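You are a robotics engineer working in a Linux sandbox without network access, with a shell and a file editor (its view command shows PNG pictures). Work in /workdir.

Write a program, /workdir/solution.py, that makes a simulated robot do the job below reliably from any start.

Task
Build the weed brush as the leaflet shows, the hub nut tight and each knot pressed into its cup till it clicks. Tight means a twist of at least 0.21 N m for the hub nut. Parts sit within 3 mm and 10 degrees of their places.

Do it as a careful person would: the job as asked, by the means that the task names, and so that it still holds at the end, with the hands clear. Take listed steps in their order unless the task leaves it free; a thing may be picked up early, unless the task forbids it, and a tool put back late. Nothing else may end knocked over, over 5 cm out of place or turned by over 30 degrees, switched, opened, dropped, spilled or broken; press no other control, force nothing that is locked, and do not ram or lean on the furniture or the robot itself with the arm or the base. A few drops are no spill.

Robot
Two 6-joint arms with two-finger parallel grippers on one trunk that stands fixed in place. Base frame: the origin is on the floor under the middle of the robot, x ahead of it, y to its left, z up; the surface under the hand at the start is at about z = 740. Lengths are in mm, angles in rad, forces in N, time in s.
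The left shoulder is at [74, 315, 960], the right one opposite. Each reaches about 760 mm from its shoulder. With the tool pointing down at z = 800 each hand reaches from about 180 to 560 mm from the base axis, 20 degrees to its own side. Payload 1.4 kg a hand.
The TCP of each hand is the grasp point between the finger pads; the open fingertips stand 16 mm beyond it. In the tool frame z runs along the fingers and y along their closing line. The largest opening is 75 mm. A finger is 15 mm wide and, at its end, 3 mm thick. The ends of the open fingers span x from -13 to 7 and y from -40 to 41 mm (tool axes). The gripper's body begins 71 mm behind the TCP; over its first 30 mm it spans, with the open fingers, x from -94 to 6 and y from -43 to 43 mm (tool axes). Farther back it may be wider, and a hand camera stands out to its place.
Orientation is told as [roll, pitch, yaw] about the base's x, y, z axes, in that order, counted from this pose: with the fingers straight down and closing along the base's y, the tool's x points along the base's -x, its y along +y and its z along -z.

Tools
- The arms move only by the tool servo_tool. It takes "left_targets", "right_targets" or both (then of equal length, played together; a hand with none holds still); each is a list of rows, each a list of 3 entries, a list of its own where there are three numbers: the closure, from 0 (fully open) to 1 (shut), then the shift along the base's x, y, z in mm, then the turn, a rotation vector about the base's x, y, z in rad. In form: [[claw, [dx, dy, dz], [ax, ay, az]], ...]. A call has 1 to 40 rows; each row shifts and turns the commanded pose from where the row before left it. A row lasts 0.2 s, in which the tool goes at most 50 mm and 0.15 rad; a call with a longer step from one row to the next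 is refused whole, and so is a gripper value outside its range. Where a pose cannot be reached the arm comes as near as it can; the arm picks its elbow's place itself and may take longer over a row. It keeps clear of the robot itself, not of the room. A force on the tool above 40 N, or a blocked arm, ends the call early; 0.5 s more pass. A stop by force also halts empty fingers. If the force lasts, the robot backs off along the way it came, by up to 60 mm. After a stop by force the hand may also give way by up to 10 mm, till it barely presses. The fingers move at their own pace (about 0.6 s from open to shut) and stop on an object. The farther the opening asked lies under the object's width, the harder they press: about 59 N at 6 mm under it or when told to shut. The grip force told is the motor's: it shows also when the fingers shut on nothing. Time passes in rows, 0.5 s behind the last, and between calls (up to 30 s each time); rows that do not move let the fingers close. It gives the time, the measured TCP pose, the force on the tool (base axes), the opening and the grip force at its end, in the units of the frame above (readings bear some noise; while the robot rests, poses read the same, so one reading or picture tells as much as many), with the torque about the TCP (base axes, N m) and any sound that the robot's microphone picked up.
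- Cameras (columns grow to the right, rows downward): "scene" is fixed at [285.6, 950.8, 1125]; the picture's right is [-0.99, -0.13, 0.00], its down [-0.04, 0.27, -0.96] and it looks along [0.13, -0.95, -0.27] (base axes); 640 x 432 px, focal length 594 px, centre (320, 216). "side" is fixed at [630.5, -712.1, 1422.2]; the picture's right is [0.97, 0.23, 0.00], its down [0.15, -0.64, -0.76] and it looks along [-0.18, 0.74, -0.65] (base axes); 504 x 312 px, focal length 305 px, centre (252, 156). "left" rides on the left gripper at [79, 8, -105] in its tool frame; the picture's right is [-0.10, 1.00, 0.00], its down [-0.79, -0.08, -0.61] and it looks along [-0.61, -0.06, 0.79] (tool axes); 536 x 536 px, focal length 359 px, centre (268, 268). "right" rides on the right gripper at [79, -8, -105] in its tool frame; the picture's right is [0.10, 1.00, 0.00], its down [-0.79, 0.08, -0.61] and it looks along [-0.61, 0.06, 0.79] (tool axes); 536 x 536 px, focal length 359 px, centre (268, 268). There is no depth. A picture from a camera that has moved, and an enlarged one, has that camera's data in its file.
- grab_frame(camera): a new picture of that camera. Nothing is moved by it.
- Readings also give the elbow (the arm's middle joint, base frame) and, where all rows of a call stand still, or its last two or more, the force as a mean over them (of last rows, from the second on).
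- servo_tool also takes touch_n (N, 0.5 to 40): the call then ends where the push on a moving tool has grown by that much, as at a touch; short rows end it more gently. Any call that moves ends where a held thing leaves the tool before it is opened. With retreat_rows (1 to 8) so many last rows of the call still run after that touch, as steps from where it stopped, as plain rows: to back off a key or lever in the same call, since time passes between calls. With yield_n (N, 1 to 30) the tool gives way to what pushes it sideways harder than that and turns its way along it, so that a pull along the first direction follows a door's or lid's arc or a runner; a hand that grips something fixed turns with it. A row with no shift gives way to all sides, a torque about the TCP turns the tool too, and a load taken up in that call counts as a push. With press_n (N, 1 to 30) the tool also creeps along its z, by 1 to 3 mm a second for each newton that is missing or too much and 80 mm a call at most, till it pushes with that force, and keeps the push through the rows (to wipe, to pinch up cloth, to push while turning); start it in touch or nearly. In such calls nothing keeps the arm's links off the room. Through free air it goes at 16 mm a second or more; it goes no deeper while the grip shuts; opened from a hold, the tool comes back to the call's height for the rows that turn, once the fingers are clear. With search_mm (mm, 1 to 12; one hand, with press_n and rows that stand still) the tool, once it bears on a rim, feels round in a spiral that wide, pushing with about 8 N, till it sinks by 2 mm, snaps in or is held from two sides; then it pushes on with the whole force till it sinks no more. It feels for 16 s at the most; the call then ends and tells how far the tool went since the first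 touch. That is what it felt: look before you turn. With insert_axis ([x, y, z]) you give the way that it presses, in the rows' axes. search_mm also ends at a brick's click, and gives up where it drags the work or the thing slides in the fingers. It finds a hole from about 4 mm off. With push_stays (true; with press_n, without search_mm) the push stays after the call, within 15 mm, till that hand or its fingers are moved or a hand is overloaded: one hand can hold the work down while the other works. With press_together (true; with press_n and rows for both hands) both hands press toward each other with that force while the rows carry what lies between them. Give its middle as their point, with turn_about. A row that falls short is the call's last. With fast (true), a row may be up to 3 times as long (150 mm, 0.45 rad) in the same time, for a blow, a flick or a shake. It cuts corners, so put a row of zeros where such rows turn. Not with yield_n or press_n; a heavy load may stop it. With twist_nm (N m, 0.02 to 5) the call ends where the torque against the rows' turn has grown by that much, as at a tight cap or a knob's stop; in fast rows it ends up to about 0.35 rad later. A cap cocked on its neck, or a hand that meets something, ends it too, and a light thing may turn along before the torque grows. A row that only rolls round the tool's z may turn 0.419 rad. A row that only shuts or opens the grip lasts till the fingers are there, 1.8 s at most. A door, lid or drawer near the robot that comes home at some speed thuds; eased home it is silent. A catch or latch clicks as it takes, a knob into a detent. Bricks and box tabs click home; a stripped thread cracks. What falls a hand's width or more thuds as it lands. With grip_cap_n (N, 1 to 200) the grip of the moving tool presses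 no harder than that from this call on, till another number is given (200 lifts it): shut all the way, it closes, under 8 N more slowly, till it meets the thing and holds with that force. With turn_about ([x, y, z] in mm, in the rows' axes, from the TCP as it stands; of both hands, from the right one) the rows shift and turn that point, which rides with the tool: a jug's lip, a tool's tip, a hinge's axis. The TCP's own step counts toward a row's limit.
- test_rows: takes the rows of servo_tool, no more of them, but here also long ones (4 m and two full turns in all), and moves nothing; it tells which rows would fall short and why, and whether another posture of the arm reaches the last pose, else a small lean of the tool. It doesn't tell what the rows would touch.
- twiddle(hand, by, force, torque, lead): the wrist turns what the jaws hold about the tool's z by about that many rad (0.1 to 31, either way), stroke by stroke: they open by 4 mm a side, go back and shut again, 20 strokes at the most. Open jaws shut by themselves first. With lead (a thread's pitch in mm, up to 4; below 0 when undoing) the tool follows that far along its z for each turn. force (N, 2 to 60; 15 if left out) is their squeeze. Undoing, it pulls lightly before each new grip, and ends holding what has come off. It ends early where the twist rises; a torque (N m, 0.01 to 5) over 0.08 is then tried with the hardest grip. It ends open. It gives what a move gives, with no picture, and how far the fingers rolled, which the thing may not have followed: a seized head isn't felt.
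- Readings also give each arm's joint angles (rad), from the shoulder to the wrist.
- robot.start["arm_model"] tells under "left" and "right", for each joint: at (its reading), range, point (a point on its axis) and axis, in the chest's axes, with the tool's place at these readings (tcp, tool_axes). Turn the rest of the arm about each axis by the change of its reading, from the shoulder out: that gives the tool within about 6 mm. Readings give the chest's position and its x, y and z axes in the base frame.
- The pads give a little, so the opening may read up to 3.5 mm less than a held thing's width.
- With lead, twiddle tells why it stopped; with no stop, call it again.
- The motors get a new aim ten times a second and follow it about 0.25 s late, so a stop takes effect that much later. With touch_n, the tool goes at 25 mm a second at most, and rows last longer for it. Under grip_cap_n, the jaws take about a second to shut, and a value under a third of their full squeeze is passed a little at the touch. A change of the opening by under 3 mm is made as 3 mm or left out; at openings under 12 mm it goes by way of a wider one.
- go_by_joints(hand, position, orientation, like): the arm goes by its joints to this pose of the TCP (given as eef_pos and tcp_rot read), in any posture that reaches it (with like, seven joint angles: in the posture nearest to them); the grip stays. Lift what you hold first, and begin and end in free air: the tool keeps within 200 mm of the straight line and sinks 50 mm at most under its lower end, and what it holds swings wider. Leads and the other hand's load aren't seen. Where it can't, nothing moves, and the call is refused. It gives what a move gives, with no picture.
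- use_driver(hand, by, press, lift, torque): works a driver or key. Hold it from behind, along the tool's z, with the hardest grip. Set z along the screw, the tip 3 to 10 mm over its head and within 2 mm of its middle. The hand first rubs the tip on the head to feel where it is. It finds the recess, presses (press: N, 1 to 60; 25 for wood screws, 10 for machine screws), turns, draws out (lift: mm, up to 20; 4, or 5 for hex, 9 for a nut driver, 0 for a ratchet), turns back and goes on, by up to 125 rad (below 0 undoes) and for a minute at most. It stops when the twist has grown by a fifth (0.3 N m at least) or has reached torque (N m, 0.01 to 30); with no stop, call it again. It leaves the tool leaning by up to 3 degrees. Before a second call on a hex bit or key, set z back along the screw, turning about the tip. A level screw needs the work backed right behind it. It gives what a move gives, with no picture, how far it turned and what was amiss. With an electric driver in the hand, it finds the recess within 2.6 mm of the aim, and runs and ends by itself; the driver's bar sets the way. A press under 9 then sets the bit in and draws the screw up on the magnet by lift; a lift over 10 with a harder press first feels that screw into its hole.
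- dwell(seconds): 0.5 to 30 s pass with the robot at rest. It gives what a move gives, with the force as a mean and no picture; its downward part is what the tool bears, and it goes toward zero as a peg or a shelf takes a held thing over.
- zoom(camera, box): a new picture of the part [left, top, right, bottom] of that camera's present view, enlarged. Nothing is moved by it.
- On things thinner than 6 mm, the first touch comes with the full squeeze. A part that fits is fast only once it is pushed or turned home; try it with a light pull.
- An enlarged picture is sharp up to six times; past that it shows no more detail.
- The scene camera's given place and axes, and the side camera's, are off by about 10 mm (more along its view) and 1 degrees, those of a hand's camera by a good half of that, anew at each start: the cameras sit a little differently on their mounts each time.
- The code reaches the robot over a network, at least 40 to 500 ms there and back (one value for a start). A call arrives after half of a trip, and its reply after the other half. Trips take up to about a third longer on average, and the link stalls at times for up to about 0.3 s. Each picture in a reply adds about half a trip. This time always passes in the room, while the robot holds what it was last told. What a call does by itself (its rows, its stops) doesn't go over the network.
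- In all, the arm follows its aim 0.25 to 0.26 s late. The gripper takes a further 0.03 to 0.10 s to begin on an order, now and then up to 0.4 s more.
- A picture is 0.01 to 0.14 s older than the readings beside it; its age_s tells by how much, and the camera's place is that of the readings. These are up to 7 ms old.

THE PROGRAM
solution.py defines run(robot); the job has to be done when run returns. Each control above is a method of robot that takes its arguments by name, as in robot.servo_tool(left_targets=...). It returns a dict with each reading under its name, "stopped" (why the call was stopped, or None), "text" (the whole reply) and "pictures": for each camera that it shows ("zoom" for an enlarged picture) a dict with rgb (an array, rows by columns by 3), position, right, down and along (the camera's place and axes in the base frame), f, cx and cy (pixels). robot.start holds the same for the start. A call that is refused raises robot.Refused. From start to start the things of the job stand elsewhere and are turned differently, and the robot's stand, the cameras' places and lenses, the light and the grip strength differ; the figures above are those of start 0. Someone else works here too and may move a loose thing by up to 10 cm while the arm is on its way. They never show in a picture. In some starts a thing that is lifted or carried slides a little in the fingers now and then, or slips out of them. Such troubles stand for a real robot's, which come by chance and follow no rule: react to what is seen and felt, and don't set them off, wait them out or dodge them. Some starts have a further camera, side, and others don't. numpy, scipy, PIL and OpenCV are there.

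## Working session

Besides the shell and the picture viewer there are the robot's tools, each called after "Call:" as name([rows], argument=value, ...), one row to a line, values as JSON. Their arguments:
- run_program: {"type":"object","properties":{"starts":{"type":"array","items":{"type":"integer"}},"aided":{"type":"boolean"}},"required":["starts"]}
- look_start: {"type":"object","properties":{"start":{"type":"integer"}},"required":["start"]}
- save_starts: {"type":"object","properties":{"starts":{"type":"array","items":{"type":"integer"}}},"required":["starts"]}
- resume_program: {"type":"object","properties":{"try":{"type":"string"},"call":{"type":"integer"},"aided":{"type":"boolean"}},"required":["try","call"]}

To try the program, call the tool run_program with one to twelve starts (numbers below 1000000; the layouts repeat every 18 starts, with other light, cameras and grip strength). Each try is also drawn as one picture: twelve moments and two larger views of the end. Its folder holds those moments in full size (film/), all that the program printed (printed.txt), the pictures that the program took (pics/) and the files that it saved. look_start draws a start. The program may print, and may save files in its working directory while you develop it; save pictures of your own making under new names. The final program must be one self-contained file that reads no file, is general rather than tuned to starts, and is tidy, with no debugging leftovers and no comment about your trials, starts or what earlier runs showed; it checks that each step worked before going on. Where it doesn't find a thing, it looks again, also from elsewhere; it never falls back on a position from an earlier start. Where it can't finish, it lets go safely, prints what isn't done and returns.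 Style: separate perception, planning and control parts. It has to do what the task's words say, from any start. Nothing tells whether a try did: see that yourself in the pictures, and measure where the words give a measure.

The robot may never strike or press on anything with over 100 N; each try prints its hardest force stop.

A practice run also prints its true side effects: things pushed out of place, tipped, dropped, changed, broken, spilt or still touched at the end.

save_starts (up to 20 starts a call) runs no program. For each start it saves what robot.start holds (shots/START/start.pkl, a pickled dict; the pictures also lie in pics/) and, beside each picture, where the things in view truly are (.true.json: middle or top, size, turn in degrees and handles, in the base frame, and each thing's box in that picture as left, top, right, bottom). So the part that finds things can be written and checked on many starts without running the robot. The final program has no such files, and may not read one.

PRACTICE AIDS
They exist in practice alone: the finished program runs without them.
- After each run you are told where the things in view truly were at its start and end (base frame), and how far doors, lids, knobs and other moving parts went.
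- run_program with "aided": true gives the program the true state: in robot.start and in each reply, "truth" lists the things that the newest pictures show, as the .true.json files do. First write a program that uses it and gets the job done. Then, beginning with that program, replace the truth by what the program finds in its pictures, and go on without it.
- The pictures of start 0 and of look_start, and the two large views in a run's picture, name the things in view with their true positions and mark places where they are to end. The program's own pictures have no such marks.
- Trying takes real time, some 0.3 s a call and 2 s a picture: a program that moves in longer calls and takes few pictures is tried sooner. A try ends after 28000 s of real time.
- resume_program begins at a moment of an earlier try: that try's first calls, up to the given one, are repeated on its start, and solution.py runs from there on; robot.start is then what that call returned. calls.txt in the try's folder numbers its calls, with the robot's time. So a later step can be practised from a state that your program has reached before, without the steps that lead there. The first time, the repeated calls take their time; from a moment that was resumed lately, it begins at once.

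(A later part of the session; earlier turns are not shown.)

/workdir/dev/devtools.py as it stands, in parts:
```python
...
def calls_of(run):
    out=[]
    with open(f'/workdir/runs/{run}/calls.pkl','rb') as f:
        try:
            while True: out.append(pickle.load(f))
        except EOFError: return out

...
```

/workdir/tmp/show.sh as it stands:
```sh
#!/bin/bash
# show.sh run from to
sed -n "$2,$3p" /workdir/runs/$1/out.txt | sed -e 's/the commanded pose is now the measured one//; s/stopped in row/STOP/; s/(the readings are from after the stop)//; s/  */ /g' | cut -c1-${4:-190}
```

```bash
cd /workdir && tmp/show.sh 027_start36 1 400 210 | tail -120
```

```text
 #220 t=578.4 l[4] p=[469.6, 222.0, 809.8] F=[-0.3, 0.6, 1.0] Mz=-0.03 w=36.5 
 off [-0.1 0.1 1.2] 0.3 elbow 117
 #221 t=579.8 l[2] p=[470.8, 221.9, 810.1] F=[-0.7, -0.1, 0.8] Mz=0.0 w=22.4 
 take True 22.4 part in tool [1.75 0.71 7.68] [-0.5 -0. -0.87]
 #222 t=581.2 l[3] p=[469.9, 221.7, 825.3] F=[0.3, 0.7, -1.6] Mz=0.0 w=22.4 
 off [-1. 0.3 -1.9] 0.2 elbow 116
ENTER left [552.92 2.19 759.5 ] lean 30
 #223 t=584.2 l[11] p=[548.1, -1.7, 854.3] F=[-2.0, 1.5, -0.2] Mz=-0.01 w=22.4 
 #224 t=588.0 r[15] p=[466.8, -120.1, 961.7] F=[-1.3, -0.4, -0.6] Mz=-0.03 w=74.8 
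 #225 zoom left
 #226 zoom right
 disc (array([504.6, 31.5]), -1.14) []
 disc (array([503.8, 32.5]), -1.07) []
 inhand q 1.52 dfoot [-1.96 1.93 2.6 ] dtop [-1.85 1.59 2.6 ] white knot [551.89 6.24 822.49] ax=[-0. -0. 1.] tilt=0.2 | ERR [2.1 1.2 2.1] tilt=1 yaw=74.0 white knot
 #227 t=590.9 l[4] p=[547.5, -6.2, 840.1] F=[-1.5, 0.8, 0.3] Mz=0.03 w=22.4 
 off [-1.1 -0.5 -1.8] 0.4 elbow 57
 #228 t=592.8 l[6] p=[549.1, -6.0, 829.4] F=[-0.4, 0.5, -0.4] Mz=0.0 w=22.4 
 bear 0 off [ 0.3 -0.4 1.9] ax [-0. -0.2] strain [ 0.08 -0.12 0.7 -0.65 0.17 -0.07] tau [ 0.12 0.29 0.29 0.16 -0.02 0. ]
 height 7.4 foot off [ 0.33 -0.38] axis [-0. -0. 1.]
 height 7.4 foot off [ 0.33 -0.38] axis [-0. -0. 1.]
 #229 t=594.8 l[6] p=[548.4, -5.8, 823.1] F=[-1.5, -0.1, 5.3] Mz=0.0 w=22.4 
 bear 5 off [-0.6 -0.1 0.2] ax [ 0.2 -0.2] strain [ 0.04 1.7 1.81 1.66 0.05 -0.03] tau [-0.51 -2.78 -1.44 -0.2 0.14 -0.04]
 #230 t=597.1 l[8] p=[546.0, -5.9, 818.4] F=[-0.7, 1.4, 14.4] Mz=-0.04 w=22.4 ['heard: snap']
 bear 16 off [-3.4 0.5 -4.4] ax [ 0.9 -0.4] strain [-0.02 5.56 4.41 6.55 -0.2 0.03] tau [ 0.43 -7.86 -4.47 -1. -0.08 0.05]
 #231 t=599.7 l[9] p=[549.9, -6.6, 823.7] F=[2.0, -0.8, 0.4] Mz=-0.09 w=22.4 
 #232 t=601.1 l[2] p=[549.4, -6.7, 823.0] F=[1.6, -0.7, -0.5] Mz=-0.05 w=34.3 
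 #233 t=602.4 l[3] p=[536.0, 3.8, 841.9] F=[-2.5, 0.9, -1.0] Mz=0.0 w=34.3 
 off [-2.6 1.1 -5. ] 0.9 elbow 64
SAVED job_233 t=602.4 cpu=6
===== 6 press in white knot 3
 #234 t=603.6 l[2] p=[535.2, 3.0, 842.1] F=[0.5, 0.4, 0.3] Mz=-0.01 w=34.3 
 #235 t=605.1 l[4] p=[517.0, 14.8, 881.5] F=[3.4, -2.2, 0.6] Mz=0.0 w=34.3 
 off [-0.4 -1.4 0.4] 0.1 elbow 69
PICK right white knot [ 411.1 -218.96 779.5 ] [0. 0. 1.] seat 52.0 angle 35 open 36.5 cost 0.6
 #236 t=609.9 l[14] p=[275.6, 407.7, 978.4] F=[0.3, 0.0, 0.9] Mz=0.01 w=34.3 
 #237 t=613.2 r[13] p=[365.7, -227.8, 862.5] F=[0.5, 0.2, -1.3] Mz=0.0 w=46.6 
 #238 zoom right
 seen white knot [ 413.55 -218.46 779.5 ] ax=[0. 0. 1.] tilt=0.0 | ERR [2.7 2.5 0.1] tilt=0 yaw=-90.0 white knot q 0.81 open 36.5 cost 0.0
 #239 t=616.0 r[5] p=[389.0, -223.0, 831.8] F=[-0.7, -0.2, -0.7] Mz=-0.03 w=36.7 
 off [-1. -0.5 -0.3] 0.3 elbow 140
 #240 t=617.3 r[3] p=[396.5, -222.0, 823.7] F=[-1.3, 0.6, -0.4] Mz=0.02 w=36.7 
 off [ 0.8 0.4 -0.3] 0.2 elbow 139
 #241 t=618.9 r[4] p=[404.8, -221.5, 809.2] F=[-0.9, -0.1, 0.3] Mz=-0.01 w=36.7 
 off [-0.8 -0.5 -0.1] 0.2 elbow 138
 #242 t=620.3 r[2] p=[406.9, -221.0, 810.2] F=[0.6, 0.0, 0.2] Mz=0.01 w=22.7 
 take True 22.7 part in tool [1.56 0.23 6.96] [-0.58 -0. -0.81]
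 #243 t=621.6 r[3] p=[405.6, -221.3, 826.5] F=[0.1, -0.3, -0.9] Mz=-0.04 w=22.7 
 off [-1.7 -0.4 -0.5] 0.1 elbow 137
ENTER right [505.7 87.46 759.5 ] lean 36
 #244 t=625.2 r[14] p=[497.8, 86.1, 850.9] F=[0.5, 0.4, 1.0] Mz=0.04 w=22.7 
 #245 t=628.7 l[13] p=[402.8, 199.1, 959.8] F=[0.1, -0.3, -0.2] Mz=0.0 w=74.4 
 #246 zoom right
 #247 zoom left
 disc (array([504.7, 31.4]), -1.22) []
 disc (array([504.5, 30. ]), -1.44) []
 inhand q 1.45 dfoot [-2.12 -0. 1.5 ] dtop [-0.73 -1.13 1.47] white knot [503.06 85.26 818.37] ax=[ 0.03 -0.01 1. ] tilt=1.8 | ERR [1.3 1.3 2. ] tilt=1 yaw=-61.0 white knot
 #248 t=631.6 r[4] p=[500.0, 89.7, 843.3] F=[0.2, -0.3, 0.5] Mz=0.01 w=22.7 
 off [0.3 1.1 2.2] 0.3 elbow 63
 #249 t=633.8 r[7] p=[499.7, 90.2, 832.8] F=[-1.0, -0.8, 1.4] Mz=0.01 w=22.7 
 bear 0 off [0.6 1.9 6.2] ax [-0.4 -0.3] strain [-0.13 0.55 0.2 -0.27 -0.16 -0.17] tau [ 0.05 -0.58 -0.08 0.17 -0.03 0. ]
 height 11.7 foot off [0.56 1.89] axis [-0.01 -0.01 1. ]
 #250 t=636.1 r[8] p=[497.7, 87.7, 822.9] F=[1.0, 0.1, 2.2] Mz=0.03 w=22.7 
 bear 3 off [-1.7 -1.3 -6.7] ax [0. 0.4] strain [-0.13 0.97 -0.26 2.74 -0.45 0.11] tau [-0.31 -1.36 -1.02 -0.43 0.11 -0.07]
 height 1.8 foot off [-1.67 -1.35] axis [0. 0.01 1. ]
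 #251 t=637.9 r[5] p=[498.2, 88.1, 821.6] F=[0.5, -0.2, 5.8] Mz=0.01 w=22.7 
 bear 5 off [-0.9 -0.9 -0.5] ax [-0.3 0.4] strain [-0.14 2.24 0.72 3.21 -0.6 0.31] tau [-0.27 -3.28 -2.07 -0.65 0.09 -0.03]
 #252 t=640.8 r[8] p=[501.3, 88.9, 822.1] F=[1.0, 0.7, 0.7] Mz=0.04 w=22.7 STOP 8 (right hand): the arm was blocked; ['heard: snap', 'stops so far: 1']
!!! the right hand was stopped: STOP 8 (right hand): the arm was blocked; ['run', 'go_on', 'persist', 'fit_knot', 'bear', 'bear', 'follow', 'play']
Trouble: the right hand was stopped: STOP 8 (right hand): the arm was blocked; .
 #253 t=642.1 r[3] p=[499.5, 87.6, 827.5] F=[4.3, 3.2, -6.8] Mz=0.01 w=22.7 ['stops so far: 1']
 off [ -2.2 -1. -19.5] 1.1 elbow 65
 #254 t=644.8 l[9] p=[276.4, 406.9, 983.8] F=[2.1, 0.7, 0.4] Mz=0.01 w=74.4 ['stops so far: 1']
 #255 t=648.2 r[13] p=[429.2, -236.5, 886.8] F=[0.3, 4.8, 5.0] Mz=0.46 w=22.2 ['stops so far: 1']
 #256 t=650.9 r[7] p=[452.5, -260.9, 854.5] F=[1.0, 1.0, -1.7] Mz=0.22 w=22.2 STOP 7 (right hand): the arm was blocked (hand on something outside); ['heard: pop', 'stops so far: 2']
!!! the right hand was stopped: STOP 7 (right hand): the arm was blocked (hand on something outside); ['persist', 'tidy_up', 'lay_down', 'line', 'trace', 'follow', 'play']
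Trouble: the right hand was stopped: STOP 7 (right hand): the arm was blocked (hand on something outside); .
 #257 t=652.5 r[4] p=[434.2, -272.8, 864.4] F=[1.7, 2.8, -0.3] Mz=0.29 w=22.2 ['stops so far: 2']
 #258 t=654.3 r[5] p=[440.7, -274.9, 852.4] F=[-4.6, 0.6, 9.0] Mz=0.26 w=22.2 ['stops so far: 2']
 off [33.6 2.9 27.3] 8.6 elbow 138
 #259 t=656.2 r[11] p=[448.9, -270.4, 846.6] F=[-5.4, 0.3, 2.1] Mz=0.09 w=22.2 STOP 6 (right hand): the force on the tool passed its limit at 40 N ; ['stops so far: 3, the hardest at 40 N']
!!! the right hand was stopped: STOP 6 (right hand): the force on the tool passed its limit at 40 N ; ['go_on', 'persist', 'tidy_up', 'lay_down', 'bear', 'bear', 'follow', 'play']
Trouble: the right hand was stopped: STOP 6 (right hand): the force on the tool passed its limit at 40 N ; .
 #260 t=657.8 r[4] p=[406.5, -281.3, 846.5] F=[3.1, -0.2, -0.6] Mz=-0.01 w=22.2 ['stops so far: 3, the hardest at 40 N']
 #261 t=659.4 r[4] p=[406.4, -278.4, 825.4] F=[-3.0, -1.1, 1.9] Mz=0.11 w=22.2 ['stops so far: 3, the hardest at 40 N']
 off [-0.3 -0.6 0.8] 0.1 elbow 140
 #262 t=661.6 r[7] p=[413.7, -266.4, 818.8] F=[-10.3, 0.2, 8.8] Mz=0.24 w=22.2 ['stops so far: 3, the hardest at 40 N']
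 bear 0 off [10.5 12.8 12.9] ax [-2.9 -2.5] strain [-0.19 1.96 -0.32 1.52 2.98 0.04] tau [ 0.65 -2.63 0.46 0.01 -0.51 -0.12]
 #263 t=663.3 r[5] p=[412.3, -263.9, 818.2] F=[-1.9, -0.1, 0.7] Mz=0.06 w=22.2 ['stops so far: 3, the hardest at 40 N']
 #264 t=664.7 r[2] p=[410.3, -263.5, 816.8] F=[-2.6, 0.4, 0.4] Mz=0.07 w=34.1 ['stops so far: 3, the hardest at 40 N']
 #265 t=666.2 r[4] p=[396.8, -268.7, 838.6] F=[1.8, 0.6, 0.0] Mz=0.02 w=34.1 ['stops so far: 3, the hardest at 40 N']
 off [ 3.2 -1.2 0.2] 0.7 elbow 144
PICK right white knot [ 620.42 -127.14 758.75] [-0.45 -0.89 0.09] seat 11.5 angle -65 open 26.0 cost 0.9
 #266 t=671.5 r[16] p=[592.4, -125.7, 827.3] F=[-0.3, -0.1, -0.2] Mz=0.0 w=37.2 ['stops so far: 3, the hardest at 40 N']
 #267 zoom right
!!! the white knot is no longer where it was ['<module>', 'run', 'go_on', 'persist', 'fit_knot', 'pick', 'inspect']
Traceback (most recent call last):
 File "/workdir/dev/e3.py", line 22, in run
 go_on(job,R,4,7)
 ~~~~~^^^^^^^^^^^
 File "/workdir/dev/devtools.py", line 88, in go_on
 print('=====',k,steps[k][0]); ok=job.persist(steps[k][1]); job.step=k+1
 ~~~~~~~~~~~^^^^^^^^^^^^^
 File "/workdir/dev/lib.py", line 2559, in persist
 step()
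 ~~~~^^
 File "/workdir/dev/lib.py", line 2533, in fit_knot
 holder, heard = self.pick(errand.knot, errand.grip), self.rig.clicks
 ~~~~~~~~~^^^^^^^^^^^^^^^^^^^^^^^^^^
 File "/workdir/dev/lib.py", line 2288, in pick
 if not self.close_in(hand, part, self.inspect(hand, part, grip)):
 ~~~~~~~~~~~~^^^^^^^^^^^^^^^^^^
 File "/workdir/dev/devtools.py", line 56, in g
 r=f(*a,**k)
 File "/workdir/dev/lib.py", line 2262, in inspect
 raise Trouble(f"the {listed.name} is no longer where it was")
 ~~~~~~~^^^^^^^^^^^^^^^^^^^^^^^^^^^^^^^^^^^^^^^^^^^^^^^^
 File "/workdir/dev/devtools.py", line 100, in init
 if count[0]>n: raise Enough()
 ^^^^^^^^^^^^^^
devtools.Enough
```

```bash
cd /workdir && grep -l "blocked" runs/*/out.txt runs/*/printed.txt runs/*/calls.txt 2>/dev/null | head -20; grep -h "blocked" runs/*/out.txt | cut -c1-260 | sed 's/the commanded pose is now the measured one//' | head -30; cat > tmp/blk.py <<'EOF'
import sys; sys.path.insert(0,'/workdir/dev')
from devtools import *
for n,name,k,r in calls_of('027_start36'):
    if n in(229,230,251,252):
        h='left' if 'left_targets' in k else 'right'
        print(n,r['stopped'],r['time_s']); 
        for row in k[h+'_targets']: print('   ',np.round(row[1],1),np.round(np.degrees(row[2]),1))
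        print(np.sum([x[1] for x in k[h+'_targets']],0),np.degrees(np.sum([x[2] for x in k[h+'_targets']],0)))
EOF
./py tmp/blk.py
```

```text
runs/024_start36/out.txt
runs/024_start46/out.txt
runs/027_start36/out.txt
    #302 t=829.3  r[5] p=[552.6, 1.2, 835.4] F=[0.0, 0.3, -0.3] Mz=0.02 w=21.8 {'search_mm': 5, 'press_n': 8} stopped in row 5 (right hand): the arm was blocked;  ['the right tool went since the first touch: [0.4, 1.3,
    #369 t=852.0  l[5] p=[627.0, 44.4, 826.9] F=[0.9, 0.5, -1.0] Mz=0.02 w=22.8 {'search_mm': 5, 'press_n': 8} stopped in row 5 (left hand): the arm was blocked;  ['the left tool went since the first touch: [-0.5, -0.1
    #252 t=640.8  r[8] p=[501.3, 88.9, 822.1] F=[1.0, 0.7, 0.7] Mz=0.04 w=22.7  stopped in row 8 (right hand): the arm was blocked;  ['heard: snap', 'stops so far: 1']
!!! the right hand was stopped: stopped in row 8 (right hand): the arm was blocked;  ['run', 'go_on', 'persist', 'fit_knot', 'bear', 'bear', 'follow', 'play']
Trouble: the right hand was stopped: stopped in row 8 (right hand): the arm was blocked; .
    #256 t=650.9  r[7] p=[452.5, -260.9, 854.5] F=[1.0, 1.0, -1.7] Mz=0.22 w=22.2  stopped in row 7 (right hand): the arm was blocked (hand on something outside);  ['heard: pop', 'stops so far: 2']
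!!! the right hand was stopped: stopped in row 7 (right hand): the arm was blocked (hand on something outside);  ['persist', 'tidy_up', 'lay_down', 'line', 'trace', 'follow', 'play']
Trouble: the right hand was stopped: stopped in row 7 (right hand): the arm was blocked (hand on something outside); .
229 None 594.8
    [-4.8  2.8 -7.7] [ 0.8  1.3 -0. ]
    [ -7.    4.  -12.9] [ 1.1  1.8 -0. ]
    [-4.9  2.8 -8.5] [ 0.8  1.2 -0. ]
    [-2.5  1.4 -4.2] [ 0.4  0.6 -0. ]
    [0. 0. 0.] [0. 0. 0.]
    [0. 0. 0.] [0. 0. 0.]
[-19.13  11.07 -33.26] [ 3.09  4.88 -0.07]
230 None 597.1
    [-4.7  2.8 -6.7] [ 0.7  1.2 -0. ]
    [ -9.8   5.8 -13.2] [ 1.5  2.3 -0. ]
    [-10.1   6.1 -12.7] [ 1.5  2.4 -0. ]
    [ -9.4   5.8 -11.1] [ 1.4  2.1 -0. ]
    [-6.5  4.  -7.2] [ 0.9  1.4 -0. ]
    [-3.3  2.  -3.5] [ 0.5  0.7 -0. ]
    [0. 0. 0.] [0. 0. 0.]
    [0. 0. 0.] [0. 0. 0.]
[-43.77  26.49 -54.38] [ 6.46 10.15 -0.1 ]
251 None 637.9
    [-2.7 -2.1 -7. ] [-0.5  0.7  0. ]
    [-3.3 -2.7 -8.4] [-0.7  0.8  0. ]
    [-1.7 -1.4 -4.2] [-0.3  0.4  0. ]
    [0. 0. 0.] [0. 0. 0.]
    [0. 0. 0.] [0. 0. 0.]
[ -7.63  -6.18 -19.59] [-1.53  1.85  0.02]
252 stopped in row 8 (right hand): the arm was blocked; the commanded pose is now the measured one 640.8
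    [-5.1 -4.3 -7.6] [-1.1  1.3  0. ]
    [-10.1  -8.4 -14.5] [-2.   2.4  0. ]
    [-10.5  -8.8 -13.9] [-2.   2.5  0. ]
    [ -9.9  -8.2 -12. ] [-1.8  2.2  0. ]
    [-6.8 -5.7 -7.7] [-1.2  1.5  0. ]
    [-3.4 -2.9 -3.8] [-0.6  0.8  0. ]
    [0. 0. 0.] [0. 0. 0.]
    [0. 0. 0.] [0. 0. 0.]
[-45.77 -38.16 -59.39] [-8.81 10.63  0.07]
```

```bash
cd /workdir && sed -n 1,515p src/30_parts.py
```

```text
# ---- the parts: what a picture shows, and how well a part's pose explains it ----------

EDGE, STREAK, GRAIN, STEEL, BRASS = range(5)
FULL_CUE = (0.45, 0.6, 1.0, 0.5, 1.0)
CUE_STEPS = np.float32(8000)


class Cues:
    """What each pixel of a view tells: sharp edges, the bristles' grain and streaks, and the metals' colours."""

    def __init__(self, view, near):
        self.view, self.scale = view, max(view.scale_at(near), 2.0)
        self.visible = (view.own_hand(1.5) == 0).astype(np.float32)
        logs = self.logs()
        red, green, blue = np.moveaxis(logs, -1, 0)
        light = logs.mean(-1)
        relief = self.shaped(light, cv2.MORPH_CLOSE, 3.2) - self.shaped(light, cv2.MORPH_OPEN, 3.2)
        noise = min(np.percentile(relief[self.visible > 0], 30), 0.03)
        relief = self.shaped(self.shaped(relief, cv2.MORPH_CLOSE, 1.5), cv2.MORPH_OPEN, 3.5)
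        grain = np.clip((relief - 2 * noise) / (0.09 + 2 * noise), 0, 1)
        glare = self.shaped(self.shaped(np.clip((view.rgb.min(-1) - 236.0) / 12, 0, 1).astype(np.float32),
                                        cv2.MORPH_CLOSE, 1.5), cv2.MORPH_OPEN, 6.0)
        grain = np.maximum(grain, 0.9 * glare)
        tones = np.stack([light, 2 * (blue - red), 2 * (green - (red + blue) / 2)], -1)
        dx, dy = (cv2.Sobel(tones, -1, *order) * (self.scale / 8) for order in ((1, 0), (0, 1)))
        power, cosine, sine = dx ** 2 + dy ** 2 + 1e-9, dx ** 2 - dy ** 2, 2 * dx * dy
        sharp = self.shaped(np.sqrt(power.sum(-1)), cv2.MORPH_TOPHAT, 3.0)
        edge = sharp / (sharp + 0.08 + 3 * noise) * (1 - self.shaped(grain, cv2.MORPH_ERODE, 3.0)) / power.sum(-1)
        streak = grain / (power[..., 0] + 0.001 * (1.01 - glare))
        steel = np.tanh((blue - red - cv2.GaussianBlur(blue - red, (0, 0), 9 * self.scale)) / 0.2)
        brass = np.clip((green - blue - 0.6 * (red - green) - 0.3) / 0.3, -1, 1)
        oriented = [cosine.sum(-1) * edge, sine.sum(-1) * edge, cosine[..., 0] * streak, sine[..., 0] * streak]
        self.layers = [(np.stack(layers, -1) * CUE_STEPS).astype(np.int16) for layers in (oriented, [grain, steel, brass])]
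        self.blurred = {}

    def logs(self):
        return self.view.logs(max(0.22 * self.scale, 0.55))

    def shaped(self, image, operation, size):
        """A morphological operation with a disc so many mm wide."""
        disc = cv2.getStructuringElement(cv2.MORPH_ELLIPSE, (int(size * self.scale) | 1,) * 2)
        return cv2.morphologyEx(image, operation, disc)

    def at(self, pixels, blur):
        """The layers at pixels, blurred by so many mm, and whether the pixels show the scene."""
        step = max(int(blur * self.scale / 1.4), 1)
        if blur not in self.blurred:
            self.blurred[blur] = [cv2.GaussianBlur(image, (0, 0), blur * self.scale)[::step, ::step].copy()
                                  for image in self.layers]
        return *(sample(image, pixels / step) / CUE_STEPS for image in self.blurred[blur]), self.shows(pixels)

    def shows(self, pixels):
        return sample(self.visible, pixels) * self.view.inside(pixels)

    def colours_at(self, points):
        pixels = self.view.project(points)
        return sample(self.logs(), pixels)[self.shows(pixels) > 0.5] if len(points) else points

    def behind(self, bodies):
        """These cues without what some bodies, each given by its corners, cover."""
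        rest = copy.copy(self)
        rest.visible = self.visible * (self.view.cover(bodies) == 0)
        return rest

    def of(self, part, parts):
        """These cues without what stands between the camera and a part."""
        away = np.linalg.norm(part.middle - self.view.eye)
        return self.behind([other.surface(61) for other in parts if other is not part
                            and np.linalg.norm(other.at(0.8 * other.length) - self.view.eye) < away - 25])


class Probes:
    """Points on and round a part where a picture must show a certain cue.

    They are given in axes that turn with the viewer: across the part, toward the viewer and along the part.
    """

    def __init__(self, widest, contrast=1.0):
        self.widest, self.contrast = widest, contrast
        self.rows = []

    def add(self, cue, weight, level, points, tangents, normals, other=None, flat=False):
        """A group of probes that share a weight; they count where the cue passes a level."""
        points = np.reshape(points, (-1, 3))
        for row in zip(points, *(np.broadcast_to(part, points.shape) for part in
                                 (tangents, normals, normals if other is None else other))):
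            self.rows.append(np.r_[np.concatenate(row), cue, weight / len(points), level, flat])
        table = np.array(self.rows, np.float32)
        self.points, self.tangents, self.normals, self.other = np.split(table[:, :12], 4, axis=1)
        self.cue, self.weight, self.level, self.flat = table[:, 12:].T
        self.ideal = np.where(self.weight > 0, np.array(FULL_CUE)[self.cue.astype(int)], self.level - 0.2)

    def rim(self, weight, height, radius, cap, count=14):
        outward, tangents = ring(np.arange(count) * 360 / count + 5)
        self.add(EDGE, weight, 0.05, radius * outward + height * UP, tangents, outward, cap * UP if cap else None)

    def flanks(self, cue, weight, level, heights, radii):
        points = [[sign * radius, 0, height] for sign in (1, -1) for height, radius in np.broadcast(heights, radii)]
        self.add(cue, weight, level, points, UP, np.zeros(3))

    def face(self, cue, weight, level, height, radii, cap):
        points = np.concatenate([radius * ring(np.arange(0, 360, 45) + 7 * radius)[0] for radius in radii])
        self.add(cue, weight, level, points + height * UP, [1, 0, 0], cap * UP, flat=True)

    def seen(self, cosine):
        """Each probe's weight for viewers at angles to the part's axis, given by their cosines."""
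        sine = np.sqrt(np.maximum(1 - cosine ** 2, 1e-6))
        toward = np.stack([0 * sine, sine, cosine], -1)
        facing = np.maximum(toward @ self.normals.T, toward @ self.other.T)
        length = np.sqrt(np.maximum(1 - (toward @ self.tangents.T) ** 2, 0))
        share = np.where(self.flat > 0, np.maximum(facing, 0), length * np.clip(1 + 8 * facing, 0, 1))
        height, radius = self.widest
        travel = (height - self.points[:, 2]) * (sine / np.maximum(cosine, 0.01))[:, None]
        behind = np.hypot(self.points[:, 0], self.points[:, 1] + travel) - radius
        return self.weight * share * np.where(self.points[:, 2] < height - 2, np.clip(1 + behind / 2, 0, 1), 1)


def ring(degrees):
    """Outward and tangential directions round the z axis."""
    cosine, sine = np.cos(np.multiply(degrees, DEG)), np.sin(np.multiply(degrees, DEG))
    return np.c_[cosine, sine, 0 * sine], np.c_[-sine, cosine, 0 * sine]


def knot_probes():
    probes = Probes((61, 13))
    outline = ([24, 61], [7, 13])
    grid = np.array(list(itertools.product(np.linspace(26.5, 57.5, 7), np.linspace(25, 155, 6))))
    outward = ring(grid[:, 1])[0]
    points = (np.interp(grid[:, :1], *outline) - 0.5) * outward + grid[:, :1] * UP
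    for cue, weight, level in ((STREAK, 4.0, 0.25), (GRAIN, 4.0, 0.6)):
        probes.add(cue, weight, level, points, unit(UP + 0.16 * outward), unit(outward - 0.16 * UP), flat=True)
    probes.face(GRAIN, 6.0, 0.6, 59.5, (4, 8, 11.5), 1)
    around = np.linspace(30, 58, 5)
    probes.flanks(GRAIN, -1.5, 0.2, around, np.interp(around, *outline) + 3)
    outward, tangents = ring(np.arange(0, 360, 22.5) + 11)
    probes.add(GRAIN, -3.0, 0.25, 16 * outward + 62.5 * UP, tangents, -np.sign(outward[:, 1:2]) * UP)
    heights = np.linspace(2, 22, 6)
    probes.flanks(EDGE, 2.5, 0.15, heights, 7)
    probes.flanks(STEEL, 1.5, 0.1, heights, 5.8)
    probes.flanks(STEEL, -1.5, -0.1, heights, 8.2)
    probes.rim(2.5, 0.2, 6.8, -1)
    probes.rim(1.5, 24, 7, 0)
    grid = np.array(list(itertools.product(np.linspace(1.5, 22, 5), (70, 110))))
    outward, tangents = ring(grid[:, 1])
    for cue, weight, level in ((GRAIN, -1.5, 0.1), (STEEL, 0.8, 0.15)):
        probes.add(cue, weight, level, 7 * outward + grid[:, :1] * UP, tangents, outward, flat=True)
    return probes


def hub_probes():
    probes = Probes((15, 22), 1.9)
    probes.rim(6.0, 15, 21.8, 1, 28)
    probes.rim(3.0, 0, 22, -1, 20)
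    probes.flanks(EDGE, 1.0, 0.05, (4, 8, 12), 22)
    outward, tangents = ring(np.arange(0, 360, 15) + 4)
    probes.add(EDGE, 4.0, 0.05, 9.6 * outward + 15 * UP, tangents, UP)
    probes.face(GRAIN, -2.0, 0.15, 15, (14, 18.5), 1)
    probes.face(BRASS, -0.5, -0.8, 15, (16,), 1)
    return probes


def nut_probes():
    probes = Probes((21, 15), 1.7)
    probes.rim(5.0, 21, 14.8, 1, 24)
    probes.rim(2.0, 0, 15, -1, 20)
    probes.rim(1.0, 9, 15, 0, 16)
    probes.flanks(EDGE, 1.5, 0.05, (11, 15, 19), 15)
    outward, tangents = ring(np.arange(0, 360, 30))
    for height, cap in ((21, 1), (0, -1)):
        probes.add(EDGE, 3.0, 0.05, 4 * outward + height * UP, tangents, cap * UP)
        probes.face(BRASS, 1.0, 0.0, height, (8, 12), cap)
    grid = np.array(list(itertools.product((12, 18), (40, 70, 110, 140))))
    outward, tangents = ring(grid[:, 1])
    probes.add(BRASS, 1.5, 0.0, 15 * outward + grid[:, :1] * UP, tangents, outward, flat=True)
    return probes


PROBES = {"knot": knot_probes(), "hub": hub_probes(), "nut": nut_probes()}


def evidence(shape, feet, axes, cues, blur, buried=0.0):
    """For poses of a part: the sum of what speaks for each in some pictures, and the most that could have.

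    The part is hidden from its foot up to the height buried.
    """
    probes = PROBES[shape]
    total, most = np.zeros(len(feet)), np.zeros(len(feet))
    middles = feet + axes * OUTLINES[shape][-1, 0] / 2
    exposed = probes.points[:, 2] >= np.broadcast_to(buried, len(feet))[:, None]
    for cue in cues:
        view = cue.view
        rows = np.flatnonzero(view.inside(view.project(middles), -20 * cue.scale))
        if not len(rows):
            continue
        toward, axis = unit(view.eye - middles[rows]), axes[rows]
        sideways = unit(np.cross(toward, axis))
        frame = (np.stack([sideways, np.cross(axis, sideways), axis], 1) @ view.camera[:3, :3]).astype(np.float32)
        points = probes.points @ frame + ((feet[rows] - view.eye) @ view.camera[:3, :3]).astype(np.float32)[:, None]
        tangents = probes.tangents @ frame
        flat = points[..., :2] / np.maximum(points[..., 2:], 1)
        x, y = np.moveaxis(tangents[..., :2] - flat * tangents[..., 2:], -1, 0)
        oriented, plain, shown = cue.at(flat * view.focal + view.centre.astype(np.float32), blur)
        square = x ** 2 + y ** 2 + 1e-9
        cosine, sine = (y ** 2 - x ** 2) / square, -2 * x * y / square
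        values = np.select([probes.cue == EDGE, probes.cue == STREAK, probes.cue == GRAIN, probes.cue == STEEL],
                           [(oriented[..., 0] * cosine + oriented[..., 1] * sine) * (1 + blur),
                            oriented[..., 2] * cosine + oriented[..., 3] * sine, plain[..., 0], plain[..., 1]],
                           plain[..., 2])
        sharpness = np.clip((view.focal / points[:, :1, 2] - 1.1) / 0.7, 0.05, 1)
        weights = probes.seen((toward * axis).sum(1)) * shown * exposed[rows] * sharpness
        total[rows] += (weights * (values - probes.level)).sum(1)
        most[rows] += probes.contrast * weights @ (probes.ideal - probes.level)
    return total, most


def in_socket(bench, feet, axes):
    """Whether knots stand in a rack's hole or a cup."""
    apart = np.linalg.norm(feet[:, None, :2] - bench.marks[:, :2], axis=2).min(1)
    return (apart < 5) & (axes[:, 2] > 0.95)


def settled(bench, shape, feet, axes):
    """The poses of plain rest near given ones: standing on an end, or lying on what carries both halves."""
    length = OUTLINES[shape][-1, 0]
    middles = feet + axes * length / 2
    stations = np.linspace(-length / 2, length / 2, 10)
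    flat = unit(axes * [1, 1, 0])
    lowest = bench.level(middles + stations[:, None, None] * flat).T + np.interp(stations + length / 2, *OUTLINES[shape].T)
    first, second = np.array(list(itertools.product(range(5), range(5, 10)))).T
    slopes = (lowest[:, second] - lowest[:, first]) / (stations[second] - stations[first])
    heights = lowest[:, first] - slopes * stations[first]
    slope = np.clip(np.take_along_axis(slopes, heights.argmax(1)[:, None], 1), -0.6, 0.6)
    standing = abs(axes[:, 2:]) > 0.7
    axes = np.where(standing, np.sign(axes[:, 2:]) * UP, unit(flat + slope * UP))
    ground = bench.level(middles + 0.7 * OUTLINES[shape][0, 1] * ring(np.arange(0, 360, 60))[0][:, None]).max(0)
    if shape == "knot":
        ground = np.where(in_socket(bench, middles, axes) & (ground > BOARD_Z + 11), BOARD_Z, ground)
    middles[:, 2] = np.where(standing[:, 0], ground + length / 2, heights.max(1))
    return middles - axes * length / 2, axes


def restless(bench, shape, feet, axes):
    """A penalty for poses in which a part would float or lie inside the bench."""
    heights = np.linspace(0, OUTLINES[shape][-1, 0], 6)[:, None, None]
    down = axes * axes[:, 2:] - UP
    down /= np.maximum(np.linalg.norm(down, axis=1, keepdims=True), 0.2)
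    gap = bench.support(feet + heights * axes + np.interp(heights, *OUTLINES[shape].T) * down).min(0)
    if shape == "knot":
        perched = (axes[:, 2] > 0.7) & (feet[:, 2] > BOARD_Z + 6)
        gap = np.where(in_socket(bench, feet, axes), np.minimum(feet[:, 2] - BOARD_Z, 0), gap + 3 * perched)
    return np.minimum(0.05 * np.minimum(gap + 0.5, 0) ** 2, 3) + 0.8 * (1 - np.exp(-(np.maximum(gap - 0.5, 0) / 4) ** 2))


def climb(score, part, spread, rest=None, rounds=7, count=90):
    """A part's pose of the highest score near its present one, by sampling ever closer.

    spread is the first width in (mm, rad); rest turns any poses into those that are allowed.
    """
    random = np.random.default_rng(0)
    basis = np.array(across(part.axis))
    mean, root = np.zeros(5), np.diag([spread[0]] * 3 + [spread[1]] * 2)

    def poses(x):
        axes = unit(part.axis + x[:, 3:] @ basis)
        feet = part.middle - axes * part.length / 2 + x[:, :3]
        return rest(feet, axes) if rest else (feet, axes)

    for _ in range(rounds):
        steps = random.standard_normal((count // 2, 5)) @ root.T
        trials = mean + np.r_[steps, -steps]
        best = trials[np.argsort(-score(*poses(trials)))[:count // 7]]
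        root = np.linalg.cholesky(0.75 * (best - mean).T @ (best - mean) / len(best) + 0.15 * root @ root.T)
        mean = best.mean(0)
    feet, axes = poses(mean[None])
    return replace(part, foot=feet[0], axis=axes[0])


def showing(cues, point, border=-15):
    return [cue for cue in cues if cue.view.inside(cue.view.project(point), border * cue.scale)]


def resting_evidence(bench, shape, feet, axes, cues, blur):
    buried = (RACK_THICKNESS + 1) * in_socket(bench, feet, axes) if shape == "knot" else 0.0
    return evidence(shape, feet, axes, cues, blur, buried)


def resting_score(bench, shape, cues, blur):
    def score(feet, axes):
        total, most = resting_evidence(bench, shape, feet, axes, cues, blur)
        return total / np.sqrt(0.1 * most + 0.5) - restless(bench, shape, feet, axes)
    return score


def quality(bench, part, cues):
    """How clearly pictures show a resting part at its pose, from 0 to about 1."""
    total, most = resting_evidence(bench, part.shape, part.foot[None], part.axis[None], cues, 0.5)
    return total[0] / (most[0] + 0.5)


def refined(bench, part, cues, freely=False):
    """A part's pose, fitted to pictures from a first guess: one of plain rest, or freely any."""
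    cues = showing(cues, part.middle, -35)
    rest = None if freely else functools.partial(settled, bench, part.shape)
    for blur, spread in ((1.5, (2.0, 0.1)), (0.5, (0.8, 0.04))):
        part = climb(resting_score(bench, part.shape, cues, blur), part, spread, rest, 7 if freely else 4)
    return part


def level_spots(bench, step):
    """Points on the board and on the table round it."""
    x, y = np.meshgrid(np.arange(-236, 146, step), np.arange(-470, 471, step))
    spots = carry(bench.board, np.c_[x.ravel(), y.ravel(), np.zeros(x.size)])
    spots[:, 2] = bench.level(spots)
    return spots[(bench.surroundings(spots) > -12) & (np.linalg.norm(spots - bench.disc[:3, 3], axis=1) > 25)]


def spots_near(bench, point, radius):
    spots = level_spots(bench, 3.0)
    return spots[np.linalg.norm(spots[:, :2] - point[:2], axis=1) < radius]


def pooled(points, cues, layer, blur):
    """A plain layer's mean at points, over the views that show them."""
    total, count = np.zeros(len(points)), np.zeros(len(points))
    for cue in cues:
        _, plain, shown = cue.at(cue.view.project(points), blur)
        total += plain[:, layer] * shown
        count += shown
    return total / (count + 0.05)


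def trial_poses(bench, shape, cues, spots):
    """Poses of plain rest at spots that are worth a closer look."""
    if shape != "knot":
        if shape == "nut":
            spots = spots[pooled(spots + 18 * UP, cues, 2, 2.0) > -0.5]
        return spots, np.tile(UP, (len(spots), 1))
    holes = bench.marks[len(CUPS):] - RACK_THICKNESS * UP
    holes = holes[cdist(holes[:, :2], spots[:, :2]).min(1) < 5]
    standing = np.r_[holes, spots[pooled(spots + 56 * UP, cues, 0, 3.0) > 0.6]]
    heads = spots[::2][(pooled(spots[::2] + 10 * UP, cues, 0, 3.0) > 0.6) & (bench.others(spots[::2] + 10 * UP) > 0)]
    headings = ring(np.arange(0, 360, 15))[0]
    feet = np.r_[standing, (heads[:, None] - 45 * headings).reshape(-1, 3)]
    return feet, np.r_[np.tile(UP, (len(standing), 1)), np.tile(headings, (len(heads), 1))]


def overlap(first, second):
    """How deep two parts lie in each other."""
    return -min(a.distance(np.r_[b.surface(4.0, 16), b.at(np.linspace(0, b.length, 8))]).min()
                for a, b in ((first, second), (second, first)))


def find_parts(bench, shape, cues, spots, tries):
    """Rival poses of parts of a shape that pictures show at spots, and that the bench doesn't list."""
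    feet, axes = trial_poses(bench, shape, cues, spots)
    if not len(feet):
        return []
    score = resting_score(bench, shape, cues, 1.5)
    chunks = [settled(bench, shape, feet[rows], axes[rows]) for rows in np.array_split(range(len(feet)), len(feet) // 1000 + 1)]
    feet, axes = map(np.concatenate, zip(*chunks))
    scores = np.concatenate([score(*chunk) for chunk in chunks])
    middles = feet + axes * OUTLINES[shape][-1, 0] / 2
    scores[bench.others(middles) < 0] = 0
    found = []
    while scores.max() > 0.3 and len(found) < tries:
        best = scores.argmax()
        part = refined(bench, Part(shape, feet[best], axes[best]), cues)
        part.clearness = quality(bench, part, cues)
        found.append(part)
        scores[(np.linalg.norm(middles - middles[best], axis=1) < 14) & (axes @ axes[best] > 0.8)] = 0
        if part.clearness > 0.55:
            scores[part.distance(middles) < 3] = 0
    return [part for part in found if part.clearness > 0.28]


# Redness and lightness of the bristles against the wood, as logarithms.
TONES = {"white": (-0.2, -0.02), "brown": (0.3, -0.73), "black": (-0.33, -1.15)}


def note_colour(bench, knot, cues):
    """Adds what pictures show of a knot's colour to what was seen of it before."""
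    bristles = knot.at(np.linspace(52 if knot.axis[2] > 0.7 else 38, 58, 5))[:, None] + 4 * ring(np.arange(0, 360, 60))[0]
    wood = knot.middle + np.concatenate([radius * ring(np.arange(0, 360, 10))[0] for radius in (28, 40, 55, 75)])
    wood[:, 2] = bench.level(wood)
    wood = wood[(wood[:, 2] >= BOARD_Z) & (np.linalg.norm(wood - bench.disc[:3, 3], axis=1) > DISC_RADIUS + 8)]
    for cue in cues:
        own, reference = cue.colours_at(bristles.reshape(-1, 3)), cue.colours_at(wood)
        if len(own) > 25 and len(reference) > 15:
            red, green, blue = np.median(own, 0) - np.median(reference, 0)
            knot.tones += ((red - blue, (red + green + blue) / 3),)
    if knot.tones:
        tone = np.median(knot.tones, 0)
        knot.colour = min(TONES, key=lambda colour: np.linalg.norm((tone - TONES[colour]) / (0.14, 0.2)))


def hexagon_corner(hub, cues):
    """The direction of a corner of the hub's six-sided hole."""
    plane = np.array(across(hub.axis))
    angles = np.arange(0, 60, 0.5)
    outward, tangents = (directions[:, :2] @ plane for directions in ring(np.add.outer(angles, np.arange(30, 360, 60)).ravel()))
    sides = hub.at(hub.length) + outward * np.linspace(7, 10.5, 15)[:, None, None] + tangents * np.linspace(-3.2, 3.2, 7)[:, None, None, None]
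    total = np.zeros(len(angles))
    for cue in cues:
        light = cue.logs().mean(-1)
        inside, outside = (cue.view.project(sides + step * outward) for step in (-0.3, 0.3))
        change = (sample(light, outside) - sample(light, inside)) * cue.shows(outside)
        total += np.sqrt(abs(change.mean(0)).max(0)).reshape(len(angles), 6).sum(1)
    return ring([angles[ndimage.gaussian_filter1d(total, 4, mode="wrap").argmax()]])[0][0, :2] @ plane


def refit(bench, part, cues):
    """Fits a resting part anew: its pose, in which plain rest goes before any other, and its colour or its hexagon."""
    fit = refined(bench, part, cues)
    clearness = quality(bench, fit, cues)
    if clearness < 0.55:
        free = max((refined(bench, guess, cues, freely=True) for guess in (part, fit)), key=lambda pose: quality(bench, pose, cues))
        if 0.83 * quality(bench, free, cues) - 0.05 > clearness:
            fit, clearness = free, 0.9 * quality(bench, free, cues)
    part.foot, part.axis, part.clearness = fit.foot, fit.axis, clearness
    if part.shape == "knot":
        note_colour(bench, part, cues)
    if part.shape == "hub":
        part.corner = hexagon_corner(part, showing(cues, part.middle))


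def review_patch(bench, views, spots, shapes):
    """Checks the listed parts at some spots, and gives the rival poses of further ones."""
    cues = []
    for view in views:
        shown = spots[view.inside(view.project(spots), 10)]
        if len(shown) > 0.02 * len(spots):
            cues.append(Cues(view, shown.mean(0) + 10 * UP))
    for part in [part for part in bench.parts if not part.fitted and cdist([part.middle[:2]], spots[:, :2]).min() < 4]:
        clear = [cue.of(part, bench.parts) for cue in showing(cues, part.middle, 5)]
        if resting_evidence(bench, part.shape, part.foot[None], part.axis[None], clear, 0.5)[1][0] > 2.2:
            refit(bench, part, clear)
            if part.clearness < 0.33:
                bench.parts.remove(part)
    found = [part for shape in shapes for part in find_parts(bench, shape, cues, spots, 28 if shape == "knot" else 5)]
    found = without_rivals(found, bench.parts)
    for part in found:
        refit(bench, part, [cue.of(part, bench.parts + found) for cue in showing(cues, part.middle, -35)])
    return found


def without_rivals(parts, listed):
    """The clearest of some parts that lie neither in each other nor in listed ones."""
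    kept = []
    for part in sorted(parts, key=lambda part: -part.clearness):
        if all(overlap(part, other) < 5.5 for other in kept + listed if np.linalg.norm(part.middle - other.middle) < 70):
            kept.append(part)
    return kept


def review(bench, views, spots):
    """Brings the bench's list of loose parts up to date with what pictures show of some spots."""
    shapes = [shape for shape in COUNTS if shape == "knot" or not bench.listed(shape)]
    patches = np.array_split(spots, len(spots) // 5000 + 1)
    found = [part for patch in patches for part in review_patch(bench, views, patch, shapes)]
    for part in without_rivals(found, bench.parts):
        missing = COUNTS[part.shape] - len(bench.listed(part.shape))
        if part.clearness > 0.3 if missing > 0 else part.shape == "knot" and part.clearness > 0.5:
            bench.parts.append(part)


# ---- what a hand holds, and where it is to go -----------------------------------------

def seen_in_hand(guess, pivot, cues):
    """A held part's pose from pictures, and how clearly it shows there.

    A single picture hardly tells depth, so then the part slides along its axis only if it shows badly otherwise.
    """
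    def score(blur, hold):
        def at(feet, axes):
            shift = feet + pivot * axes - guess.at(pivot)
            astray = np.log1p((shift ** 2).sum(1) / 1.5 ** 2) + np.log1p(((axes - guess.axis) ** 2).sum(1) / (3 * DEG) ** 2)
            return evidence(guess.shape, feet, axes, cues, blur)[0] - 0.12 * astray - hold * (shift @ guess.axis) ** 2
        return at

    fits = []
    near = (0.5, 0.0, [(1.5, (2.0, 0.04))]) if len(cues) == 1 else (0.01, 0.0, [(3.0, (3.5, 0.05)), (1.5, (1.5, 0.04))])
    for hold, handicap, stages in (near, (0.0, 0.1, [(3.0, (6.0, 0.2)), (1.5, (2.0, 0.06))])):
        fit = guess
        for blur, spread in stages + [(0.5, (0.8, 0.02)), (0.3, (0.4, 0.01))]:
            fit = climb(score(blur, hold), fit, spread)
        total, most = evidence(fit.shape, fit.foot[None], fit.axis[None], cues, 0.5)
        fits.append((fit, total[0] / (most[0] + 0.5) - handicap))
        if fits[-1][1] > 0.55:
            break
    return max(fits, key=lambda entry: entry[1])


def disc_motion(view, bench, hiding, reach):
    """The motion that takes the disc from where the bench lists it to where a picture shows its cups, or None.

    hiding are further bodies in the way, each given by its corners.
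    """
    hidden = view.own_hand(2) | view.cover([part.surface(61) for part in bench.parts] + hiding)
    places, middle = bench.marks, bench.disc[:3, 3]
    found, pixels = sight_marks(view, places, hidden, reach, range(len(CUPS)))
    if not len(found):
        return None
    rays = view.rays(pixels)
    seen = view.eye + rays * (middle[2] - view.eye[2]) / rays[:, 2:]
    noise = 0.2 + 0.6 / np.array([[view.scale_at(point)] for point in seen])

    def motion(x):
        return nudged(np.eye(4), np.array([0, 0, x[2] / 100, x[0], x[1], 0]), middle)

    def misfit(x):
        return np.r_[((carry(motion(x), places[found]) - seen) / noise)[:, :2].ravel(), x / (0.4 * reach)]

    return motion(least_squares(misfit, np.zeros(3), loss="soft_l1").x)
```

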